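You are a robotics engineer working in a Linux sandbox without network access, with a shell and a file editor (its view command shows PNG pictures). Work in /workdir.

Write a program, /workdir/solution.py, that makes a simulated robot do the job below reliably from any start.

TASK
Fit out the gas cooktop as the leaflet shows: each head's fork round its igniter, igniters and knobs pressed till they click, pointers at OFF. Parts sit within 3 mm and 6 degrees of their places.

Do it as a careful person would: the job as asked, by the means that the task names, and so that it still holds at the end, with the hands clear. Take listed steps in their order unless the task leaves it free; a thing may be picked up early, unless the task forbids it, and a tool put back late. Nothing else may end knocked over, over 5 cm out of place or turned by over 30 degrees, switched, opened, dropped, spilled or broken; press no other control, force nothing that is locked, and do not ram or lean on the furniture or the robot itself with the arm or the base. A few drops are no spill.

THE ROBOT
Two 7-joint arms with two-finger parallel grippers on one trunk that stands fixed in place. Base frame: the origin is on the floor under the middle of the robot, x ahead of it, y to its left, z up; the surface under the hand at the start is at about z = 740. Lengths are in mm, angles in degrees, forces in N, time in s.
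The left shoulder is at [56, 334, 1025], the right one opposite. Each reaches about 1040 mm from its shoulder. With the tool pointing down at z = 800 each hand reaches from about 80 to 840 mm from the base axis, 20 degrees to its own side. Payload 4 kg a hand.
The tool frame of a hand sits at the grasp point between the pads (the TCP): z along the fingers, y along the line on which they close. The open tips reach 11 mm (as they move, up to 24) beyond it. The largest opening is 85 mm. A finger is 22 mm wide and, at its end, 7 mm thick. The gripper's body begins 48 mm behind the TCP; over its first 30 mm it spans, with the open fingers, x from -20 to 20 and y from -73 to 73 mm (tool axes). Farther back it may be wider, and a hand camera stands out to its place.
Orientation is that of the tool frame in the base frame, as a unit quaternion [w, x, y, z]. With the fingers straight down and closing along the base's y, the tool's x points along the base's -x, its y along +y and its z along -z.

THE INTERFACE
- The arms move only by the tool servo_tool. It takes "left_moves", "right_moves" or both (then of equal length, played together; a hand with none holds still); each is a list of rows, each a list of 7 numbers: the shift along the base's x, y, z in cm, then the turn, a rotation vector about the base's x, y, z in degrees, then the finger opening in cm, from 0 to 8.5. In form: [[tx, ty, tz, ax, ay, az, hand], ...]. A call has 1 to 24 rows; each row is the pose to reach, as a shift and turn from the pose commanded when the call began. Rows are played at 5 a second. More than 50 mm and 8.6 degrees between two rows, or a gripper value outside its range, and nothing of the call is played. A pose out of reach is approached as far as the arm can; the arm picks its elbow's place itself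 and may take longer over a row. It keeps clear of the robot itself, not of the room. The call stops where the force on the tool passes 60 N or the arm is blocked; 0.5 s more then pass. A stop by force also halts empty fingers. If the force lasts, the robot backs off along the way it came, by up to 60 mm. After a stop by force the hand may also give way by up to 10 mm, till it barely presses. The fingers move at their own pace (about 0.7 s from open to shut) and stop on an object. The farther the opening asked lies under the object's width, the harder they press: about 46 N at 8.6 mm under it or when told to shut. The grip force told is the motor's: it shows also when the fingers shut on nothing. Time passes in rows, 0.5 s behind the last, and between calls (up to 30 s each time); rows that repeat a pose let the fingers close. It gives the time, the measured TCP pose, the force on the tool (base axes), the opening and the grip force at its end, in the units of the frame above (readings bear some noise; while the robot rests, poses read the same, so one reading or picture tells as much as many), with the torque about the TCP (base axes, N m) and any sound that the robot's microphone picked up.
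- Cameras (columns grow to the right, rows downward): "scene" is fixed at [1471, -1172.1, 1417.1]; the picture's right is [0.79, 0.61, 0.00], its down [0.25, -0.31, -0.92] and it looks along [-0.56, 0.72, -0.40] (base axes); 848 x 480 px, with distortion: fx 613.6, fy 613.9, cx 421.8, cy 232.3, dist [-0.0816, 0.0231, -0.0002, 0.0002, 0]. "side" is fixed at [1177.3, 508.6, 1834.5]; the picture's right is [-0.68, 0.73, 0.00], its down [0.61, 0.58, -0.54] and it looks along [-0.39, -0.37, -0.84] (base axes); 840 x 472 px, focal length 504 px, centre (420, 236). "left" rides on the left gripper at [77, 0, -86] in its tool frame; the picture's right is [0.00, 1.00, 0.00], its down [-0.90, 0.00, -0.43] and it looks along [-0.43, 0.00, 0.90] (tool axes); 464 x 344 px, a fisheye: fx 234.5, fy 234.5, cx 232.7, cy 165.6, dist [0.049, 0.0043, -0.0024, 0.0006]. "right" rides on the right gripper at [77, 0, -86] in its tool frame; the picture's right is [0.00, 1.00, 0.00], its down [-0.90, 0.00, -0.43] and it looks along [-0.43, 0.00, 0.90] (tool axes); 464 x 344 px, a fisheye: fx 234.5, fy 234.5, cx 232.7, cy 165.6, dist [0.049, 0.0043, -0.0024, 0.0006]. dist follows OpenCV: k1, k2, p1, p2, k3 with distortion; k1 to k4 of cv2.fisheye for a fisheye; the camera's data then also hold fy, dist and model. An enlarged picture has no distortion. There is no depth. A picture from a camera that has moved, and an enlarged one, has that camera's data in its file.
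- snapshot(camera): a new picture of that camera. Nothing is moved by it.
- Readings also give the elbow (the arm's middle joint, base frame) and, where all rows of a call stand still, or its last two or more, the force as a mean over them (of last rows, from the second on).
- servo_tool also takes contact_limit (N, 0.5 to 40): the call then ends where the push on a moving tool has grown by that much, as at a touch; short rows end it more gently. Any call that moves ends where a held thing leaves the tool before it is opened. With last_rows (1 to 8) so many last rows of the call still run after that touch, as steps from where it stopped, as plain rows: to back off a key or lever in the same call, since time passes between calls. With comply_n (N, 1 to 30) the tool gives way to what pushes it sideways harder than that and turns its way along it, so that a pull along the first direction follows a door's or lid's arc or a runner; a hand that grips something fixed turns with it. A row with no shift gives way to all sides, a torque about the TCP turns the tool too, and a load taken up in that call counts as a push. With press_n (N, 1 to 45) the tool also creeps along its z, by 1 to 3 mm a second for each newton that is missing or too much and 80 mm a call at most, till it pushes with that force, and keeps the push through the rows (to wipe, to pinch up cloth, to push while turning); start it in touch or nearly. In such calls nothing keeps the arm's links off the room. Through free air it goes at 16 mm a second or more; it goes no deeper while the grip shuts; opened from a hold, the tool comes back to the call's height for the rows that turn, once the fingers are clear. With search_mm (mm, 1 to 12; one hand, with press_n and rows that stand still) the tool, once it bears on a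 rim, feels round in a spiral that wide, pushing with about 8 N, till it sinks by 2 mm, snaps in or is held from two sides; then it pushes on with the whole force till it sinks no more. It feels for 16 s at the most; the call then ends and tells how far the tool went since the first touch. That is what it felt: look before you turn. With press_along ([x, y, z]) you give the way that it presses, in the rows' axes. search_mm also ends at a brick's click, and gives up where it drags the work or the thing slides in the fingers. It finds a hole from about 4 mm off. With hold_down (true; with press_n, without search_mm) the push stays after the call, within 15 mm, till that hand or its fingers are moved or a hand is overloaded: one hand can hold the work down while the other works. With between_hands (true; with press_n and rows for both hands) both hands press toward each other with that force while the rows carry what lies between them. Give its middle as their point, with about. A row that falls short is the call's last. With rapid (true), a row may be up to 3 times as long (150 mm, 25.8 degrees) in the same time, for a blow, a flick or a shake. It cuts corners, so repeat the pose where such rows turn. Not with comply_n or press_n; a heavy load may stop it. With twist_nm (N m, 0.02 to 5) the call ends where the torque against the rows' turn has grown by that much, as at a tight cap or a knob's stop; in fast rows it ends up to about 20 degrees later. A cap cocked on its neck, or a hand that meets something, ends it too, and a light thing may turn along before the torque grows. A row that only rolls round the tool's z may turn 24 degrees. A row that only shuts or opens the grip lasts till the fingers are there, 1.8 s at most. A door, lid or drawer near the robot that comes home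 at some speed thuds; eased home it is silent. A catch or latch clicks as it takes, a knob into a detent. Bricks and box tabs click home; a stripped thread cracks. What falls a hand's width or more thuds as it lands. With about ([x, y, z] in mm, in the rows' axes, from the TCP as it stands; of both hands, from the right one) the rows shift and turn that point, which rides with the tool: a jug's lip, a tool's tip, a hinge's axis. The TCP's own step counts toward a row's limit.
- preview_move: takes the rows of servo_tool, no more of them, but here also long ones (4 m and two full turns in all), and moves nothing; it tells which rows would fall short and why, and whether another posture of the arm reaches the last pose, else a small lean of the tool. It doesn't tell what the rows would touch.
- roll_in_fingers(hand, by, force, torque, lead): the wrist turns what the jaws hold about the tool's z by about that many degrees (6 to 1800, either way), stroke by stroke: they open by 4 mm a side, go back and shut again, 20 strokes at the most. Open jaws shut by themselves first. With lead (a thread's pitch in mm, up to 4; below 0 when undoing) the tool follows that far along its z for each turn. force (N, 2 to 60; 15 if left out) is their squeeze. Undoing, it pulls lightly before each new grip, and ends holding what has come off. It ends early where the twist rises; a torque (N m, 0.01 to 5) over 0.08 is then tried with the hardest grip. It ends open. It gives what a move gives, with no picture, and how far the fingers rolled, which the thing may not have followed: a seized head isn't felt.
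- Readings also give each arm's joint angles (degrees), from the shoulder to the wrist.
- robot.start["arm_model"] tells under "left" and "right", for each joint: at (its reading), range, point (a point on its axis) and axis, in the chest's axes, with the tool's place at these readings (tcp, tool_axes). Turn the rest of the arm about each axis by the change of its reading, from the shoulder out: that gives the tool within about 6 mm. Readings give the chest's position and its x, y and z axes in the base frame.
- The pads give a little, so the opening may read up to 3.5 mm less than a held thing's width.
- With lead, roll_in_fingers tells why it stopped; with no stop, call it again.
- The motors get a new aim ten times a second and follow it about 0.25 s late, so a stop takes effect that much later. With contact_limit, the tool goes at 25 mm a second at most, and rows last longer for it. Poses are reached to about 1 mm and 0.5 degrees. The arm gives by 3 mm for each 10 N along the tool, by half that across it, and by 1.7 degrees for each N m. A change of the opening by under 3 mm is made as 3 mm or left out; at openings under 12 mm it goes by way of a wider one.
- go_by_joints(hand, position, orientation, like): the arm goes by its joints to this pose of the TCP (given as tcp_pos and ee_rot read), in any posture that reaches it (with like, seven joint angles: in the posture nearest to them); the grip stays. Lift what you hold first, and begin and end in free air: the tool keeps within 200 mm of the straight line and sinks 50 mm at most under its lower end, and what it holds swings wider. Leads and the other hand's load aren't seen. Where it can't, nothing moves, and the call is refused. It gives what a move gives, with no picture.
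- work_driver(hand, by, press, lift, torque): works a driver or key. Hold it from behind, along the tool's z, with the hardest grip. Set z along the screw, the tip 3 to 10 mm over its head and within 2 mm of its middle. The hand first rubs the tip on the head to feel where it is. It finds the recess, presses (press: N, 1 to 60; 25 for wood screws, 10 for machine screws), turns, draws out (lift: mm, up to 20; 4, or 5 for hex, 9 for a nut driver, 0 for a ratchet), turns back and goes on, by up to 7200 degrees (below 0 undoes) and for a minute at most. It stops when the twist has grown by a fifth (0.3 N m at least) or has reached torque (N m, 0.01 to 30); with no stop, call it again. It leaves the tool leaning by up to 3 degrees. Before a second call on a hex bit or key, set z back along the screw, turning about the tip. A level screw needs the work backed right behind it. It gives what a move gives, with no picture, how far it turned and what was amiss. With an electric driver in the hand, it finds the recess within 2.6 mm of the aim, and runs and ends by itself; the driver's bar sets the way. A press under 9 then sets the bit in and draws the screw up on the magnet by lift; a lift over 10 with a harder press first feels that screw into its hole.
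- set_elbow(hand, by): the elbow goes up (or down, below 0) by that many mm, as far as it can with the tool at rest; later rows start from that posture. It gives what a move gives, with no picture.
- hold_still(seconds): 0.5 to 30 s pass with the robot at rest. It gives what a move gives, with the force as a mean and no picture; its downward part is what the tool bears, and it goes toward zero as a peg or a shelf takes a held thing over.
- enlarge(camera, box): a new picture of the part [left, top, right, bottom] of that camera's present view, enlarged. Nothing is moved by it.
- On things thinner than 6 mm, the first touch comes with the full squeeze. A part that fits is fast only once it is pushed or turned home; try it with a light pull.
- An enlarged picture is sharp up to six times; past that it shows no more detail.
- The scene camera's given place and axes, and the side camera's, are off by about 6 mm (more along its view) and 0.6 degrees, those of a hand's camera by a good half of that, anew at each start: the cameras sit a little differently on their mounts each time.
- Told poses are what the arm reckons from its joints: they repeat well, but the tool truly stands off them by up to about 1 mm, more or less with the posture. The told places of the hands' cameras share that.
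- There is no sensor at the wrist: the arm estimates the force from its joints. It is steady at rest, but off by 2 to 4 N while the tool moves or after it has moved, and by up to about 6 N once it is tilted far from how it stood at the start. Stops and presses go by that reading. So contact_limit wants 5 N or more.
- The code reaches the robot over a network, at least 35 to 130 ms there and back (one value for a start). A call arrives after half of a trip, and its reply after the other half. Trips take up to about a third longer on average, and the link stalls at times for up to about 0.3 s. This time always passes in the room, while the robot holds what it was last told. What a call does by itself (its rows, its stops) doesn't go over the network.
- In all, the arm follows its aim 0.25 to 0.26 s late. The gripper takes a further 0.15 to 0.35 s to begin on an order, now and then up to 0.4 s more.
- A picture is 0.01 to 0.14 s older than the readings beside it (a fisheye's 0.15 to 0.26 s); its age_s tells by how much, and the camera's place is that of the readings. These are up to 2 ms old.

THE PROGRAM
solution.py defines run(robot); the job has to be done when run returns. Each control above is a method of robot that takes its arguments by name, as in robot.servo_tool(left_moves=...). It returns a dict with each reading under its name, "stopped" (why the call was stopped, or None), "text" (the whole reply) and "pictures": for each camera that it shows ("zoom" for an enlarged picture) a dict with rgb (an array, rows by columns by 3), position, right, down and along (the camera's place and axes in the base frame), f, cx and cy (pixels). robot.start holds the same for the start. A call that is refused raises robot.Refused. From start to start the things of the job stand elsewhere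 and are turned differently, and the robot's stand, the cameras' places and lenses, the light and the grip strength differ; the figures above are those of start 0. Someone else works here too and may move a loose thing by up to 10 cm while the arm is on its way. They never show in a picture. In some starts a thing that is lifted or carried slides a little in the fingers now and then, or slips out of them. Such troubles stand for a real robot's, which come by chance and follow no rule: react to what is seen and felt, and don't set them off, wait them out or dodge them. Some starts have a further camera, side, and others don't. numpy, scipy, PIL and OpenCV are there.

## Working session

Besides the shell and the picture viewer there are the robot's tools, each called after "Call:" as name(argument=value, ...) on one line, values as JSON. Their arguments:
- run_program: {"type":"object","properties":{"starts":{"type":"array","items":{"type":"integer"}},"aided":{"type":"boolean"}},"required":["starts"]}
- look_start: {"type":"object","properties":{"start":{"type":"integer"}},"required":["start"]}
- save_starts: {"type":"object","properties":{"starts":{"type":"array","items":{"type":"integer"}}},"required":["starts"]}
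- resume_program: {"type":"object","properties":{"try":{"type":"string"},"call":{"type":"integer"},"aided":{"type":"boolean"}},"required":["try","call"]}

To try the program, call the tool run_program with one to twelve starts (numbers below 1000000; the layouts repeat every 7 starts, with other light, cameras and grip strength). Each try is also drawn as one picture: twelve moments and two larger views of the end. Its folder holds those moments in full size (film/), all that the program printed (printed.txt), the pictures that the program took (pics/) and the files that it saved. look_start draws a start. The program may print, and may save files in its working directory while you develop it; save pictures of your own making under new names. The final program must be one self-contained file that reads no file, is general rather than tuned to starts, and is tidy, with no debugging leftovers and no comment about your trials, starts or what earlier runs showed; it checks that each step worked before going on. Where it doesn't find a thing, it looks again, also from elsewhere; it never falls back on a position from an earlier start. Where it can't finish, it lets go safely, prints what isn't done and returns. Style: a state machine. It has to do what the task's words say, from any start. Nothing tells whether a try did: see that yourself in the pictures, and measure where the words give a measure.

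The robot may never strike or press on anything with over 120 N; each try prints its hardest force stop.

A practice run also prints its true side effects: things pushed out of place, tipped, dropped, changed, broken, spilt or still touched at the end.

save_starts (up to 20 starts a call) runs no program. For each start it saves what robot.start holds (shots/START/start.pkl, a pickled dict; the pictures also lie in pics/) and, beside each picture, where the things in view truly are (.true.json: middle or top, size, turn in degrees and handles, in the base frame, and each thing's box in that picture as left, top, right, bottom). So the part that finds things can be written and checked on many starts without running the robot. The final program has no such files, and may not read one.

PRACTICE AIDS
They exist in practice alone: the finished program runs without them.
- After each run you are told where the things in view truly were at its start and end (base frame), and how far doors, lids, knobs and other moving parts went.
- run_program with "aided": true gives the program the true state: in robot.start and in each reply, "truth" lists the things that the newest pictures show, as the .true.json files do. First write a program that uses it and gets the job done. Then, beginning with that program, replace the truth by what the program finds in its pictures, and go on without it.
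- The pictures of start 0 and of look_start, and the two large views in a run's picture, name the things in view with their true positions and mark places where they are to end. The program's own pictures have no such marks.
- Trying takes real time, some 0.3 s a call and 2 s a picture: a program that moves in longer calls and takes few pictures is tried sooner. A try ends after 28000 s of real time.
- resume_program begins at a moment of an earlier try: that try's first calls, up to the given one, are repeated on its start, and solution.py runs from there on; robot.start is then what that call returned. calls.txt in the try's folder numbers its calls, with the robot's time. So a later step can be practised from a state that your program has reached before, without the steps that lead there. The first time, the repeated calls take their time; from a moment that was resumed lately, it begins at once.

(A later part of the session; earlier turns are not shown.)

```bash
cd /workdir && ls && wc -l src/* && cat build.sh && cat t54.py
```

```text
__pycache__
build.sh
dev.py
dr.py
dropbuild.sh
ed.py
ex.sh
exp
g.sh
geo.py
hook.py
lib0.py
mont.py
mv.sh
odd.sh
old
p.py
pics
runs
shots
sm.sh
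solution.py
src
st1.py
start0
t.py
t1.py
t10.py
t11.py
t12.py
t2.py
t20.py
t21.py
t22.py
t23.py
t24.py
t25.py
t3.py
t30.py
t31.py
t32.py
t33.py
t34.py
t35.py
t36.py
t37.py
t38.py
t39.py
t4.py
t40.py
t41.py
t42.py
t43.py
t44.py
t45.py
t46.py
t47.py
t48.py
t49.py
t5.py
t50.py
t51.py
t52.py
t53.py
t54.py
t6.py
t7.py
t8.py
t9.py
tr.py
truth.py
v
vw.py
  265 src/1_geometry.py
  246 src/2_shapes.py
  322 src/3_vision.py
  197 src/4_arms.py
  249 src/5_planner.py
  643 src/6_job.py
 1922 total
#!/bin/bash
cd /workdir; cat src/[1-9]*.py > solution.py; if [ "$1" != final ]; then cat hook.py >> solution.py; fi; python3 -m py_compile solution.py && wc -l solution.py
import sys; B=sys.argv[1:]; sys.argv=['x']
from t52 import *
import t52
names='large_head,medium_head,small_head,flame_ring,large_cap,medium_cap,small_cap,wok_ring'.split(',')
for seed in range(int(B[0]),int(B[1])):
    t52.rng=np.random.default_rng(seed); j,seat,part=staged(seed%7,names[seed%8].replace('_',' ')); lay(j,part,180); t0=time.time(); out='%d %s %s:'%(seed,part.shape.name,part.pose[:3,3].round())
    for n in range(6):
        m=j.move=j.rescue(part)
        if not m: out+=' STUCK'; break
        if m.onward:
            g,t=m.arm,m.onward.arm; a=part.pose@m.grasp; j.park(t); j.park(g); ok=[j.travel(g,raised(a,LOOK))]; j.park(g)
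            G=m.meeting@m.grasp; T=m.meeting@m.onward.grasp; ok+=[g.can_follow([G]),t.can_follow([T@frame((0,0,-70)),T])]; g.least=t.least=999; g.follow([G]); t.follow([T@frame((0,0,-70)),T])
            gap=np.min(np.linalg.norm(apply(G,hand_cloud(part.shape.width-PLAY))[::2,None]-apply(T,hand_cloud(part.shape.width-PLAY))[::2],axis=2))
            out+=' hand %s c%.1f h%.0f t%.0f %s gap %.0f room %.0f %.0f q %s %s -> %s'%(g.name[0],m.cost,heading_of(a),tilt_of(a),ok,gap,g.least,t.least,g.joints.round(),t.joints.round(),m.onward.origin[:2,3].round()); break
        if m.seat: out+=' move(%s)'%m.part.shape.name; play(j,False); m.seat.part=None
        else: out+=' drag%s'%m.stroke[:2].round(); part.pose=shifted(part.pose,m.stroke)
    print(out,'%.0fs'%(time.time()-t0),flush=True)
```

```bash
cd /workdir && cat src/6_job*
```

```text
# ---------------------------------------------------------------- the job

WIDE = [92, 0, 372, 280]
RELAY_SPOTS = [(-55, -62, 0), (-120, -70, 0), (20, -130, 0), (150, 10, 0), (-180, -70, 0),     # in the cooktop's frame
               *itertools.product((-550, -440, -330, 330, 440, 550), (-120, -40, 60, 160), [-PLATE])]
SEARCH_SPOTS = np.array([*itertools.product((510.0, 690, 870, 330), range(-540, 541, 180))])
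MEETING = (600, 200)        # how far ahead and how high over the table one hand passes a part to the other
MOST_TRIES = 12
MOST_REFUSALS = 10


class Seat:
    """Where a part belongs, in the cooktop's frame.

    entry: how far over that pose the part begins to engage; under: the seat of the part that carries it."""

    def __init__(self, name, shape, pose, entry, under=None, clicks=False):
        self.name, self.shape, self.pose, self.entry, self.under = name, shape, pose, entry, under
        self.clicks, self.part = clicks, None


def leaflet_steps():
    """The seats, step by step as the leaflet orders them."""
    igniters, heads, caps, knobs, grates = {}, {}, {}, {}, {}
    for (size, (x, y, r)), spindle in zip(BURNERS.items(), SPINDLES):
        igniters[size] = Seat(size + ' igniter', IGNITER, level(x, y + r + 12, 1.5), 8, clicks=True)
        heads[size] = Seat(size + ' head', HEADS[size], level(x, y, 8), 27)
        caps[size] = Seat(size + ' cap', CAPS[size], level(x, y, 15), 5, heads[size])
        knobs[size] = Seat(size + ' knob', KNOB, level(*spindle, 5.5), 13, clicks=True)
        grates[size] = Seat(size + ' grate', GRATE, level(x, y, 0), 5)
    x, y, _ = BURNERS['large']
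    flame_ring = Seat('flame ring', FLAME_RING, level(x, y, 14.3), 5, heads['large'])
    caps['large'] = Seat('large cap', CAPS['large'], level(x, y, 23.2), 5, flame_ring)
    wok_ring = Seat('wok ring', WOK_RING, level(x, y, 45.7), 6.3, grates['large'])
    return [list(step) for step in (igniters.values(), heads.values(), [flame_ring], caps.values(),
                                    knobs.values(), grates.values(), [wok_ring])]


class Move:
    """One part's way into a seat: by which arm and grasp, and turned by how much from the seat's pose.

    Two kinds have no seat: with a stroke, the finger tips only draw the part aside; with a meeting, the part
    is brought to that pose, where the onward move of the other hand begins."""

    def __init__(self, cost, part, seat, arm, grasp, turn=0, stroke=None, meeting=None, onward=None):
        self.cost, self.part, self.seat, self.arm, self.grasp, self.turn = cost, part, seat, arm, grasp, turn
        self.stroke, self.meeting, self.onward = stroke, meeting, onward
        self.origin, self.held, self.pushes = part.pose, inverse(grasp), [25, 35, 45]


class Job:
    """The state machine: each state is a method that returns the next one."""

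    def __init__(self, robot):
        self.cooktop, self.leaflet, self.rack = Thing(COOKTOP, None), Thing(LEAFLET, None), Thing(RACK, None)
        self.arms = [Arm(robot, name, [Thing(POSTS, frame()), self.leaflet]) for name in ('left', 'right')]
        self.robot, self.steps = robot, leaflet_steps()
        self.seats = [seat for step in self.steps for seat in step]
        self.parts = [Thing(seat.shape, None) for seat in self.seats]
        self.tries = {part: 0 for part in self.parts}
        self.grasps = {shape: Grasps(shape) for shape in {seat.shape for seat in self.seats}}
        self.table, self.move = Thing(TABLE, level(0, 0, 740)), None
        self.unsearched = {part: list(SEARCH_SPOTS) for part in self.parts}

    def run(self):
        state, refusals = self.set_up, 0
        while state:
            try:
                state = state()
            except self.robot.Refused as refusal:
                refusals += 1
                if state == self.finish or refusals > MOST_REFUSALS:
                    print('The robot refused to go on:', refusal)
                    state = self.report
                elif self.move and self.holding():
                    state = self.put_back
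                else:
                    state = self.hunt if self.leaflet.pose is not None else self.finish

    # ------------------------------------------------------------ what is known

    def things(self, without=None):
        everything = [self.table, self.cooktop, self.leaflet, self.rack, *self.parts]
        return [thing for thing in everything if thing.pose is not None and thing is not without]

    def near(self, thing, reach=200):
        return [other for other in self.things(thing)
                if other.shape in (TABLE, COOKTOP, LEAFLET) or apart(other.pose, thing.pose) < reach]

    def over_table(self, height):
        return self.table.pose[2, 3] + height

    def ground(self, point):
        """The point on the plate or on the table that is under another."""
        inside = np.abs(apply(inverse(self.cooktop.pose), (*point[:2], 0))[:2]).max() < 200
        return np.r_[point[:2], self.over_table(PLATE * inside)]

    def rested(self, part):
        """A part as the planning takes it: not sunk into the plate or the table by an error of sight."""
        lowest = apply(part.pose, part.shape.hull)[:, 2].min()
        surface = self.over_table(PLATE * (lowest > self.over_table(PLATE - 5)))
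        return Thing(part.shape, raised(part.pose, max(surface - lowest, 0)))

    def forget(self, part):
        """Give up a part's place; it is to be searched for from there outward."""
        last = part.shape.middle(part.pose)[:2]
        spots = sorted(SEARCH_SPOTS, key=lambda spot: np.linalg.norm(spot - last))
        part.pose, self.unsearched[part] = None, [last, *spots]

    def seated(self):
        return [seat.part for seat in self.seats if seat.part]

    def loose(self):
        return [part for part in self.parts if part not in self.seated()]

    def at_hand(self):
        return [part for part in self.loose() if part.pose is not None and self.tries[part] < MOST_TRIES]

    def place(self, seat, turn=0):
        origin = frame(seat.pose[:3, 3])
        return upright(self.cooktop.pose @ origin) @ inverse(origin) @ seat.pose @ level(0, 0, 0, turn)

    def goal(self):
        """The tool pose that puts the held part into its seat, leaning toward the middle of what carries it."""
        move = self.move
        place = self.place(move.seat, move.turn)
        if move.seat.under:
            place[:2, 3] += 0.65 * (move.seat.under.part.pose - place)[:2, 3]
        return place @ inverse(move.held)

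    # ------------------------------------------------------------ moving

    def home(self, arm):
        return tool_pose((540, arm.side * 430, self.over_table(320)), 0, 10)

    def park(self, arm):
        """Send an arm home, and restore its posture if that has drifted."""
        if not self.go(arm, self.home(arm)) or np.abs(arm.joints - READY_JOINTS).max() > 15:
            arm.unfold(self.home(arm))

    def travel(self, arm, pose, load=None):
        """Take the hand to a pose over everything in the way, once the other hand has made room."""
        other = self.arms[arm is self.arms[0]]
        if other.pose[1, 3] * other.side < 400 or other.pose[2, 3] < self.over_table(280):
            self.park(other)
        return self.go(arm, pose, load)

    def go(self, arm, pose, load=None):
        cloud = hand_cloud(max(arm.width, arm.opening) - PLAY)
        if load:
            cloud = np.vstack([cloud, apply(self.move.held, load.shape.cloud(8))])
        for _ in range(2):
            way = route(arm, pose, cloud, self.things(load))
            if way and arm.follow(way, 35 if load else 48):
                return True
            if load and not self.holding():
                return False
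            if not way:
                break
        arm.snags.append(pose)
        return False

    def set_down(self, pose, slack):
        """Lower the held part till it touches, and help it in if that is more than `slack` too high."""
        arm = self.move.arm
        arm.feel(raised(pose, -1.5), 2.5)
        for remedy in (lambda: arm.press(8), arm.probe):
            if self.holding() and arm.pose[2, 3] - pose[2, 3] > slack:
                remedy()

    def holding(self, move=None):
        move = move or self.move
        return move.arm.opening == 0 and abs(move.arm.width - move.part.shape.width) < 4

    # ------------------------------------------------------------ seeing

    def close_up(self, arm, thing):
        return arm.look(thing.shape.middle(thing.pose), max(thing.shape.size + 10, 22))

    def look_round(self, spots, radius, distance, count):
        """The arm that looked, and for each of the spots its pictures of a ball there, from several sides."""
        arm, poses = plan_views(np.mean(spots, 0), distance, count, self.arms, self.things())
        arm.opening, views = 85.0, [[] for _ in spots]
        for pose in poses:
            self.travel(arm, pose)
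            views = [earlier + arm.look(spot, radius) for earlier, spot in zip(views, spots)]
        return arm, views

    def sight(self, thing, views, reach, turn):
        """Refit a thing that is known within `reach` mm and `turn` degrees.

        Returns how well it matches, or 0 if it is not there."""
        before, others = thing.pose, self.near(thing)
        turn = turn if thing.shape.symmetry > 5 and lean_of(before) < 25 else 0
        choose(thing, views, around(thing.pose, reach, 1), 0.6, others)
        choose(thing, views, around(thing.pose, 0, 1, turn, 1), 0.4, others)
        quality = fit(thing, views, (2, 2, 1, 0.01, 0.01, 3 if turn else 0.01), others)
        if quality > (0.55 if lean_of(before) < 25 else 0.4):
            return quality
        thing.pose = before
        return 0

    def recognise(self, arm, thing):
        """Whether a thing is at about its pose, and fits there better than the others of its kind."""
        shape, pose = thing.shape, thing.pose
        views, turn = self.close_up(arm, thing), 4 if shape in (GRATE, RACK) else shape.symmetry / 2
        quality = self.sight(thing, views, 4, turn)
        return (quality > (0.75 if shape is RACK else 0) and self.share_in_view(views[0], thing) > 0.5
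                and (not shape.dark or views[0].brightness(thing) < 0.55)
                and all(self.sight(Thing(rival, pose), views, 7, 180) < quality for rival in rivals(shape)))

    def inspect(self, part, spot):
        """Look closely for a part that lies anyhow at a spot; True if it is there."""
        shape, others = part.shape, self.things(part)
        _, (views,) = self.look_round([spot], shape.size + 28, max(190, 2.2 * shape.size), 3)
        if len(views) < 2:
            return False
        found = find_anyhow(shape, views, spot[:2], 22, spot[2] + spread(24, 6), 2 if shape is GRATE else 0.8, others)
        trials = [settle(Thing(shape, pose), views, others) for _, pose in best_few(shape, found, others, 20, 3, 12)]
        trials = [trial for trial in trials if could_rest(trial, others, 4) and convincing(trial, views, others)]
        if not trials:
            return False
        best = max(trials, key=lambda trial: agreement(trial, views, others))
        kin = [best] + [settle(Thing(rival, best.pose), views, others) for rival in rivals(shape)]
        if max(kin, key=lambda trial: agreement(trial, views, others)) is best:
            part.pose = best.pose
        return part.pose is not None

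    def see_held(self, just_taken=False):
        """Refit the part between the pads, where it may have slid, or turned as they shut; True if it is there."""
        move, arm, part = self.move, self.move.arm, self.move.part
        part.pose = arm.pose @ move.held
        if not self.holding():
            return False
        views = self.close_up(arm, part)
        part.pose = arm.pose @ move.held
        pads = level(*apply(arm.pose, (0, 0, tip_reach(arm.width) - 8)), heading_of(arm.pose))
        slides = [pads @ frame((x, 0, z)) @ inverse(pads) for x in spread(3, 0.5) for z in spread(8, 1)]
        choose(part, views, np.array(slides) @ part.pose, 0.25)
        if just_taken and part.shape.symmetry == 360:
            choose(part, views, around(part.pose, 0, 1, 12, 1), 0.3, reluctance=0.02)
        quality = fit(part, views, (1, 0.4, 1.5, 1, 2, 2 if just_taken else 0.4), axes=pads, windows=(0.9, 0.6))
        move.held = inverse(arm.pose) @ part.pose
        return quality > (0.45 if move.seat in self.seats else 0.3)

    def see_seat(self, arm, seat):
        """Refit the cooktop from what lies round a seat, and the part that carries the seat."""
        spot, before = self.place(seat)[:3, 3], self.cooktop.pose
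        views = arm.look(spot, 130) + (arm.look(spot, seat.shape.size + 22) if seat.shape.size < 50 else [])
        others = self.things(self.cooktop)
        choose(self.cooktop, views, around(before, 3, 0.75), 0.5, others)
        if fit(self.cooktop, views, (1.5, 1.5, 1.5, 0.1, 0.1, 0.3), others, frame(spot)) < 0.45:
            self.cooktop.pose = before
            return False
        for part in self.seated():
            part.pose = self.cooktop.pose @ inverse(before) @ part.pose
        base = seat.under and seat.under.part
        return not base or fit(base, views, (1, 1, 0.5, 0.1, 0.1, 1), self.things(base)) > 0.4

    def verify(self, arm, view):
        """Refit the loose parts that a wide view shows, and forget those that are not where they were."""
        for part in self.loose():
            if part.pose is None or unit(view.eye - part.pose[:3, 3])[2] < 0.8 or self.share_in_view(view, part) < 0.8:
                continue
            if not self.sight(part, [view], 2, 2) and not self.sight(part, self.close_up(arm, part), 4, 6):
                self.forget(part)

    def scan(self, arm):
        """Look for the things whose place is not known among those that stand on the table in view."""
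        view, z = arm.picture(WIDE), self.over_table(0)
        self.verify(arm, view)
        reach = 0.85 * (view.eye[2] - z)
        centre = view.eye + view.camera[:3, 2] * (z - view.eye[2]) / view.camera[2, 2]
        plan = Plan([view], centre[:2] - reach, centre[:2] + reach, 1.5)
        for shape in (GRATE, WOK_RING, RACK, *HEADS.values(), FLAME_RING, *CAPS.values(), KNOB, IGNITER):
            lost = [thing for thing in [*self.parts, self.rack] if thing.shape is shape and thing.pose is None]
            for pose in self.candidates(plan, shape, z, len(lost) + 3) if lost else []:
                thing = Thing(shape, pose)
                if lost and self.is_free(thing) and self.recognise(arm, thing):
                    lost.pop().pose = thing.pose

    def candidates(self, plan, shape, z, count):
        yaws = np.arange(0, shape.symmetry, 3) if shape in (GRATE, RACK) else [90]
        poses = [pose for score, pose in plan.matches(shape, z, yaws, count) if score > 0.45]
        if shape is IGNITER and self.rack.pose is not None:
            poses = [self.rack.pose @ level(x, 0, 6.5) for x in (-45, 0, 45)] + poses
< truncated lines 287-355 >
        onward = Move(costs.min(), part, spot, taker, hold, turn)
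        onward.origin = self.place(spot, turn)
        if np.isfinite(onward.cost):
            return Move(picks.min() + onward.cost, part, None, giver, grasp, meeting=meeting, onward=onward)

    def rescue(self, part):
        """A move for a part that can't go to a seat from where it lies: to a free spot, or else just aside."""
        others, spots = self.things(part), [self.place(spot) for spot in self.free_spots(part)[:7]]
        overturned = part.shape.flat and lean_of(part.pose) > 125
        table = Grasps(part.shape, overturned)
        grasps, liftable = table.poses[np.isfinite(table.own)], spots and not self.is_covered(part)
        move = overturned and liftable and self.turning_over(part, table)
        if move:
            return move
        if part.shape.bands and not (overturned and lean_of(part.pose) > 160):
            holds = Holds(self.rested(part), self.arms, others)
            grasps = holds.as_it_lies() if holds.lean > 25 else grasps
            plan = liftable and plan_righting(holds, spots)
            if plan:
                cost, arm, grasp, end = plan
                return Move(cost, part, Seat('relay', part.shape, inverse(self.cooktop.pose) @ end, 0), arm, grasp)
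        for move in self.clearings(part):
            if np.isfinite(move.cost):
                return move
        plan = plan_drag(self.rested(part), grasps, self.arms, others)
        if plan:
            cost, arm, tool, stroke = plan
            return Move(cost, part, None, arm, inverse(part.pose) @ tool, stroke=stroke)

    def clearings(self, part):
        """Moves that take the loose parts close beside a part away; the big ones stay off the plate."""
        outline = apply(part.pose, part.shape.hull)[None] - [0, 0, 30]
        for other in self.at_hand():
            if other is not part and clearance(outline, [other])[0] < 18:
                yield from (self.best_move(other, spot) for spot in self.free_spots(other)
                            if apart(self.place(spot), part.pose) > 90 + other.shape.size
                            and (other.shape.size < 50 or spot.pose[2, 3] < 0))

    # ------------------------------------------------------------ states

    def set_up(self):
        for arm in self.arms:
            if not any(arm.unfold(self.home(arm)) for _ in range(3)):
                return self.report
            if not arm.calibrate():
                arm.follow([shifted(self.home(arm), (60, arm.side * 60, -60))])
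                arm.calibrate()
        return self.find_cooktop

    def find_cooktop(self):
        beside, above = [arm.picture(WIDE) for arm in self.arms], []
        for x in (600, 680, 540):
            for arm in self.arms:
                self.travel(arm, tool_pose((x, arm.side * 90, self.over_table(300)), -20 * arm.side, 10))
                above.append(arm.picture(WIDE))
            plan = Plan(above, (350, -350), (1000, 350), 3)
            self.cooktop.pose = plan.matches(COOKTOP, self.over_table(PLATE), np.arange(60, 120, 1.5), 1)[0][1]
            refit = functools.partial(fit, sigma=(5, 5, 8, 0.01, 0.01, 2), windows=(5, 3, 2))
            refit(self.cooktop, above)
            if any(refit(Thing(COOKTOP, self.cooktop.pose), [view]) > 0.6 for view in above):
                break
        else:
            return self.finish
        self.table.pose = level(0, 0, self.cooktop.pose[2, 3] - PLATE)
        poses = [self.cooktop.pose @ level(x, 280 + y, -PLATE, yaw)
                 for x in spread(180, 8) for y in spread(32, 8) for yaw in spread(9, 3)]
        choose_sheet(self.leaflet, beside + above, poses, [self.cooktop])
        return self.survey

    def survey(self):
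        """Look over the table from one place after another, until every part's place is known."""
        places = [(540, 430, 10), (720, 430, 20)], [(400, 450, 5), (600, 260, 10), (780, 300, 25), (640, 560, 15)]
        for group, arm in itertools.product(places, self.arms[::-1]):
            for x, y, tilt in group:
                if any(thing.pose is None for thing in [*self.parts, self.rack]):
                    self.travel(arm, tool_pose((x, arm.side * y, self.over_table(320)), 0, tilt))
                    self.scan(arm)
        return self.hunt

    def hunt(self):
        """Search the next spot for a missing part, which may lie in any attitude and on anything."""
        part = next((part for part in self.loose() if part.pose is None and self.unsearched[part]), None)
        if not part:
            return self.choose_move
        shape, last_seen = part.shape, len(self.unsearched[part]) > len(SEARCH_SPOTS)
        spot, found = self.ground(self.unsearched[part].pop(0)) + [0, 0, 10], []
        reach, step = (120, 2) if shape is GRATE else (60, 1.25)
        tiles = [spot + [*shift, 0] for shift in itertools.product({reach - 120, 120 - reach}, repeat=2)]
        arm, pictures = self.look_round(tiles, 95 + shape.size, 330, 2)
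        self.verify(arm, arm.picture(WIDE))
        for tile, views in zip(tiles, pictures):
            if views:
                poses = find_anyhow(shape, views, tile[:2], reach, self.over_table(np.arange(5, 115, 9)), step,
                                    self.things())
                found += best_few(shape, poses, self.things(), 4, 25, 180)
        found.sort(key=lambda item: item[0] * (np.linalg.norm(shape.middle(item[1]) - spot) / 500 - 1))
        likely = [shape.middle(pose) for _, pose in best_few(shape, found, self.things(), 3 + last_seen, 25, 180)]
        any(self.inspect(part, place) for place in likely + [spot] * last_seen)
        return self.hunt

    def lose(self, part):
        self.forget(part)
        return self.hunt

    def choose_move(self):
        """Take the next step of the leaflet: go on with the part last handled, or else with the one best at hand."""
        step = next(([s for s in step if not s.part] for step in self.steps if not all(s.part for s in step)), [])
        last, moves = self.move and self.move.part, []
        for shape in {seat.shape: None for seat in step}:
            parts = [part for part in self.at_hand() if part.shape is shape]
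            options = [[self.best_move(part, seat) for part in parts] for seat in step if seat.shape is shape]
            pairs = linear_sum_assignment([[min(move.cost, 99) for move in row] for row in options])
            moves += [options[row][column] for row, column in zip(*pairs)]
        moves.sort(key=lambda move: (not (move.part is last and (move.cost < 99 or lean_of(last.pose) > 4)), move.cost))
        for move in moves:
            self.move = move if np.isfinite(move.cost) else self.rescue(move.part)
            if self.move:
                self.tries[self.move.part] += 1
                return self.approach if self.move.stroke is None else self.drag
        return self.finish

    def drag(self):
        move, arm, part = self.move, self.move.arm, self.move.part
        pose, arm.opening = part.pose @ move.grasp, TIPS
        if self.travel(arm, raised(pose, 40)) and arm.lower(pose, [16, 7]) and not arm.feel(raised(pose, -12), 2, 6):
            arm.stroke(move.stroke)
            part.pose = shifted(part.pose, move.stroke)
        arm.snags.append(pose)
        arm.follow([raised(arm.pose, 12)], 4)
        arm.follow([raised(arm.pose, LOOK)])
        return self.lose(part)

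    def approach(self):
        move, arm, part = self.move, self.move.arm, self.move.part
        arm.opening = min(part.shape.width + PLAY, 85)
        if not self.travel(arm, raised(part.pose @ move.grasp, LOOK)):
            self.park(arm)
            return self.choose_move
        if not self.sight(part, self.close_up(arm, part), 5, 12 if part.shape is GRATE else part.shape.symmetry / 2):
            arm.snags.append(arm.pose)
            return self.lose(part)
        return self.grasp if alike(part.pose, move.origin, 5, 6) else self.choose_move

    def grasp(self):
        move, arm, part = self.move, self.move.arm, self.move.part
        move.origin, pose = part.pose, part.pose @ move.grasp
        tips = apply(pose, self.grasps[part.shape].cloud)[:, 2].min()
        top = apply(part.pose, part.shape.hull)[:, 2].max() - tips
        if arm.lower(pose, [top + 14, top + 4]) and arm.feel(pose, 5):
            arm.grip(0)
            move.held = inverse(arm.pose) @ part.pose
            move.held[1, 3] = inverse(move.grasp)[1, 3]
            if self.holding() and arm.follow([raised(pose, 20)], 6) and self.see_held(just_taken=True):
                return self.carry if move.seat else self.hand_over
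        arm.snags.append(pose)
        return self.put_back

    def hand_over(self):
        """Pass an overturned part to the other hand, which then holds it the right way up."""
        move, giver, part, onward = self.move, self.move.arm, self.move.part, self.move.onward
        taker, homes = onward.arm, {arm: self.home(arm) for arm in self.arms}

        def back(pose, distance):
            return pose @ frame((0, 0, -distance))

        self.park(taker)
        taker.opening = min(part.shape.width + PLAY, 85)
        if not (self.travel(giver, homes[giver], part) and self.see_held()):
            return self.put_back
        ready = giver.follow([move.meeting @ inverse(move.held)], 35)
        part.pose = giver.pose @ move.held
        if ready and self.holding() and taker.follow([back(part.pose @ onward.grasp, LOOK)]):
            views, hand = self.close_up(taker, part), [Thing(hand_shape(giver.width), giver.pose)]
            choose(part, views, around(part.pose, 5, 1), 0.6, hand)
            seen = fit(part, views, (2, 2, 2, 1, 1, 1), hand) > 0.45
            pose = part.pose @ onward.grasp
            if seen and all(taker.follow([back(pose, gap)], 25) for gap in (26, 16)) and taker.feel(pose, 5):
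                taker.grip(0)
                onward.held = inverse(taker.pose) @ part.pose
                self.move = onward if self.holding(onward) else move
        first, second = (giver, taker) if self.move is onward else (taker, giver)
        first.grip(part.shape.width + PLAY)
        if not alike(first.pose, homes[first], 6, 4):
            first.follow([back(first.pose, LOOK), homes[first]], 35)
        second.follow([homes[second]], 35)
        return self.carry if self.move is onward else self.put_back

    def put_back(self):
        """Set whatever is still held down where it came from, and look for the part anew."""
        move, arm, part = self.move, self.move.arm, self.move.part
        pose = move.origin @ inverse(move.held)
        if self.holding() and self.travel(arm, raised(pose, 30), part) and arm.lower(pose, [19, 11]):
            self.set_down(pose, 4)
            part.pose = move.origin
        arm.grip(part.shape.width + PLAY)
        arm.follow([raised(arm.pose, LOOK)])
        return self.lose(part)

    def carry(self):
        """Bring the part near its seat, to where the camera sees the seat beyond it."""
        arm, part, seat = self.move.arm, self.move.part, self.move.seat
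        heading = np.radians(heading_of(self.goal()))
        back = part.shape.width / 2 + 14 if seat.entry and part.shape.size < 50 else 0
        pose = shifted(self.goal(), (-back * np.cos(heading), -back * np.sin(heading), seat.entry + 30))
        arrived = self.travel(arm, pose, part)
        if not (self.see_held() and arrived):
            return self.put_back
        if seat.entry:
            self.see_seat(arm, seat)
        return self.align

    def align(self):
        arm, entry = self.move.arm, self.move.seat.entry
        for _ in range(3):
            goal = self.goal()
            arrived = (arm.follow([raised(goal, max(arm.pose[2, 3] - goal[2, 3], entry + 22))], 20)
                       and arm.lower(goal, [entry + 13, entry + 5]))
            if not (self.see_held() and arrived):
                return self.put_back
            if np.linalg.norm((self.goal() - goal)[:3, 3] * [1, 1, 0.3]) < 1:
                break
        return self.seat_part

    def seat_part(self):
        arm, seat = self.move.arm, self.move.seat
        arm.clicked = False
        self.set_down(self.goal(), 3.5 if seat.clicks else 2.5 if seat.entry else np.inf)
        if seat.clicks and self.holding() and not arm.clicked:
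            arm.press(0.55 * arm.squeeze)
        return self.release

    def release(self):
        arm, part = self.move.arm, self.move.part
        part.pose = arm.pose @ self.move.held
        arm.grip(part.shape.width + PLAY)
        arm.follow([raised(arm.pose, 30), raised(arm.pose, LOOK)], 25)
        return self.check

    def check(self):
        move, arm, part, seat = self.move, self.move.arm, self.move.part, self.move.seat
        views, others, place = self.close_up(arm, part), self.near(part), self.place(seat, move.turn)
        trials = [Thing(part.shape, part.pose), part]
        turn = 6 if part.shape.symmetry == 360 else 0
        choose(part, views, [*around(part.pose, 2, 0.5), *around(place, 2, 0.5, turn, 2)], 0.3, others)
        qualities = [fit(trial, views, (1, 1, 1, 1.5, 1.5, 2), others, windows=(0.9, 0.6)) for trial in trials]
        part.pose = trials[np.argmax(qualities)].pose
        if max(qualities) < 0.4:
            return self.lose(part)
        off = inverse(place) @ part.pose
        if lean_of(part.pose) < 3:
            part.pose = upright(part.pose)
        snapped = seat.clicks and arm.clicked
        misfit = max(apart(place, part.pose) / 2.2, abs(off[2, 3]) / 3, lean_of(off) / 4)
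        if misfit < (2 if snapped else 1) and (part.shape.symmetry == 5 or abs(yaw_of(off)) < 5):
            if snapped or not seat.clicks:
                seat.part, part.pose = part, place if snapped else part.pose
            elif move.pushes:
                return self.push_home
        return self.choose_move

    def push_home(self):
        """Press a part that has not clicked yet with the finger tips, which can push harder than the grip."""
        move, arm, part = self.move, self.move.arm, self.move.part
        arm.grip(TIPS)
        pose = self.goal()
        top = apply(part.pose, (0, 0, part.shape.top[1]))
        pose = shifted(pose, top - apply(pose, (-10, 0, tip_reach(TIPS))))
        arm.lower(pose, [16, 7])
        arm.feel(raised(pose, -2), 2.5)
        while move.pushes and not arm.clicked:
            arm.press(move.pushes.pop(0))
        arm.follow([raised(pose, 20)], 25)
        arm.opening = part.shape.width + PLAY
        arm.follow([raised(self.goal(), LOOK)], 25)
        return self.check

    def finish(self):
        for arm in self.arms:
            self.travel(arm, self.home(arm))
        return self.report

    def report(self):
        undone = [seat.name for seat in self.seats if not seat.part]
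        print('Not done: ' + ', '.join(undone) if undone else 'The cooktop is fitted out.')


def run(robot):
    Job(robot).run()
```

```bash
cd /workdir && sed -n 284,358p src/6_job.py
```

```text
        poses = [pose for score, pose in plan.matches(shape, z, yaws, count) if score > 0.45]
        if shape is IGNITER and self.rack.pose is not None:
            poses = [self.rack.pose @ level(x, 0, 6.5) for x in (-45, 0, 45)] + poses
        return poses

    def share_in_view(self, view, thing):
        return view.shows(apply(thing.pose, thing.shape.edges[:, :3]), self.near(thing)).mean()

    def is_free(self, thing):
        """Whether a thing could stand there, beside those that are known."""
        cloud = apply(thing.pose, np.vstack([thing.shape.cloud(8), [0, 0, 0]])) + [0, 0, 4]
        others = [other for other in self.near(thing, 260) if other not in (self.leaflet, self.table)]
        return (clearance(cloud[None], others)[0] > -3.5
                and all(apart(other.pose, thing.pose) > 15 for other in others if other is not self.rack))

    # ------------------------------------------------------------ choosing

    def free_spots(self, part):
        """The relay spots with room for a part, as seats, the nearest first."""
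        spots = [Seat('relay', part.shape, level(*position), 0) for position in RELAY_SPOTS]
        footprints = apply(np.array([self.place(spot) for spot in spots]), part.shape.cloud(8)) + [0, 0, 3]
        spots = [spot for spot, room in zip(spots, clearance(footprints, self.things(part))) if room > 8]
        return sorted(spots, key=lambda spot: apart(self.place(spot), part.pose))

    def is_covered(self, part):
        """Whether a part lies so far under the plate's edge that it can't be lifted."""
        return clearance(apply(part.pose, part.shape.hull)[None] + [0, 0, 5], [self.cooktop])[0] < -4

    def best_move(self, part, seat):
        """The cheapest move that brings a part into a seat, if need be by way of a relay spot."""
        grasps, others = self.grasps[part.shape], self.things(part)
        turns = np.arange(part.shape.turns) * 360 / part.shape.turns
        pick = grasps.costs(self.arms, self.rested(part).pose, self.near(part, 400))
        if lean_of(part.pose) > (25 if part.shape.bands else 70) or self.is_covered(part):
            pick += np.inf
        place = grasps.costs(self.arms, self.place(seat), others)

        def move(cost, to, turn, index):
            return Move(cost, part, to, self.arms[index[0]], grasps.poses[index[1], index[2]], turn)

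        costs, indices = pairings(pick, place)
        costs[(turns % part.shape.symmetry != 0) & (seat in self.seats)] = np.inf
        best = np.argmin(costs + np.abs(wrap(turns)) * 1e-4)
        moves = [move(costs[best], seat, turns[best], indices[best])]
        awkward = costs[best] > 4 and np.isfinite(pick.min()) and seat in self.seats
        for spot in self.free_spots(part)[:8] if awkward else []:
            if apart(self.place(spot), part.pose) > 20:
                there = grasps.costs(self.arms, self.place(spot), others)
                (first, indices), (second, _) = pairings(pick, there), pairings(there, place)
                fits = (turns[:, None] + turns) % part.shape.symmetry == 0
                total = first + np.where(fits, second, np.inf).min(1) + 4
                moves.append(move(total.min(), spot, turns[total.argmin()], indices[total.argmin()]))
        return min(moves, key=lambda move: move.cost)

    def turning_over(self, part, grasps):
        """A move that brings an overturned part between the hands, and on from the other one to a free spot.

        At the meeting its top faces the taker, whose camera is on top, while the giver's is in front."""
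        picks, spots = grasps.costs(self.arms, self.rested(part).pose, self.near(part, 400)), self.free_spots(part)
        if not (spots and np.isfinite(picks.min())):
            return None
        index, turn, way = np.unravel_index(picks.argmin(), picks.shape)
        giver, taker, grasp = self.arms[index], self.arms[1 - index], grasps.poses[turn, way]
        across = frame((MEETING[0], 0, self.over_table(MEETING[1])), (90 * giver.side, 0, 0))
        meeting = max(around(across, 0, 1, 180, 5), key=lambda pose: (pose @ grasp)[0, 0])
        hold = max(self.grasps[part.shape].poses[:, 0], key=lambda pose: (meeting @ pose)[2, 0])
        hold = raised(hold, max(5.5 - part.shape.low, 0))
        ends = [*itertools.product(spots, range(0, 360, 15))]
        tools = np.array([self.place(*end) @ hold for end in ends])
        costs = tool_costs([taker], tools, grasps.cloud, self.things(part))[0]
        costs += np.linalg.norm((tools - meeting)[:, :2, 3], axis=1) / 200
        spot, turn = ends[costs.argmin()]
        onward = Move(costs.min(), part, spot, taker, hold, turn)
        onward.origin = self.place(spot, turn)
        if np.isfinite(onward.cost):
```

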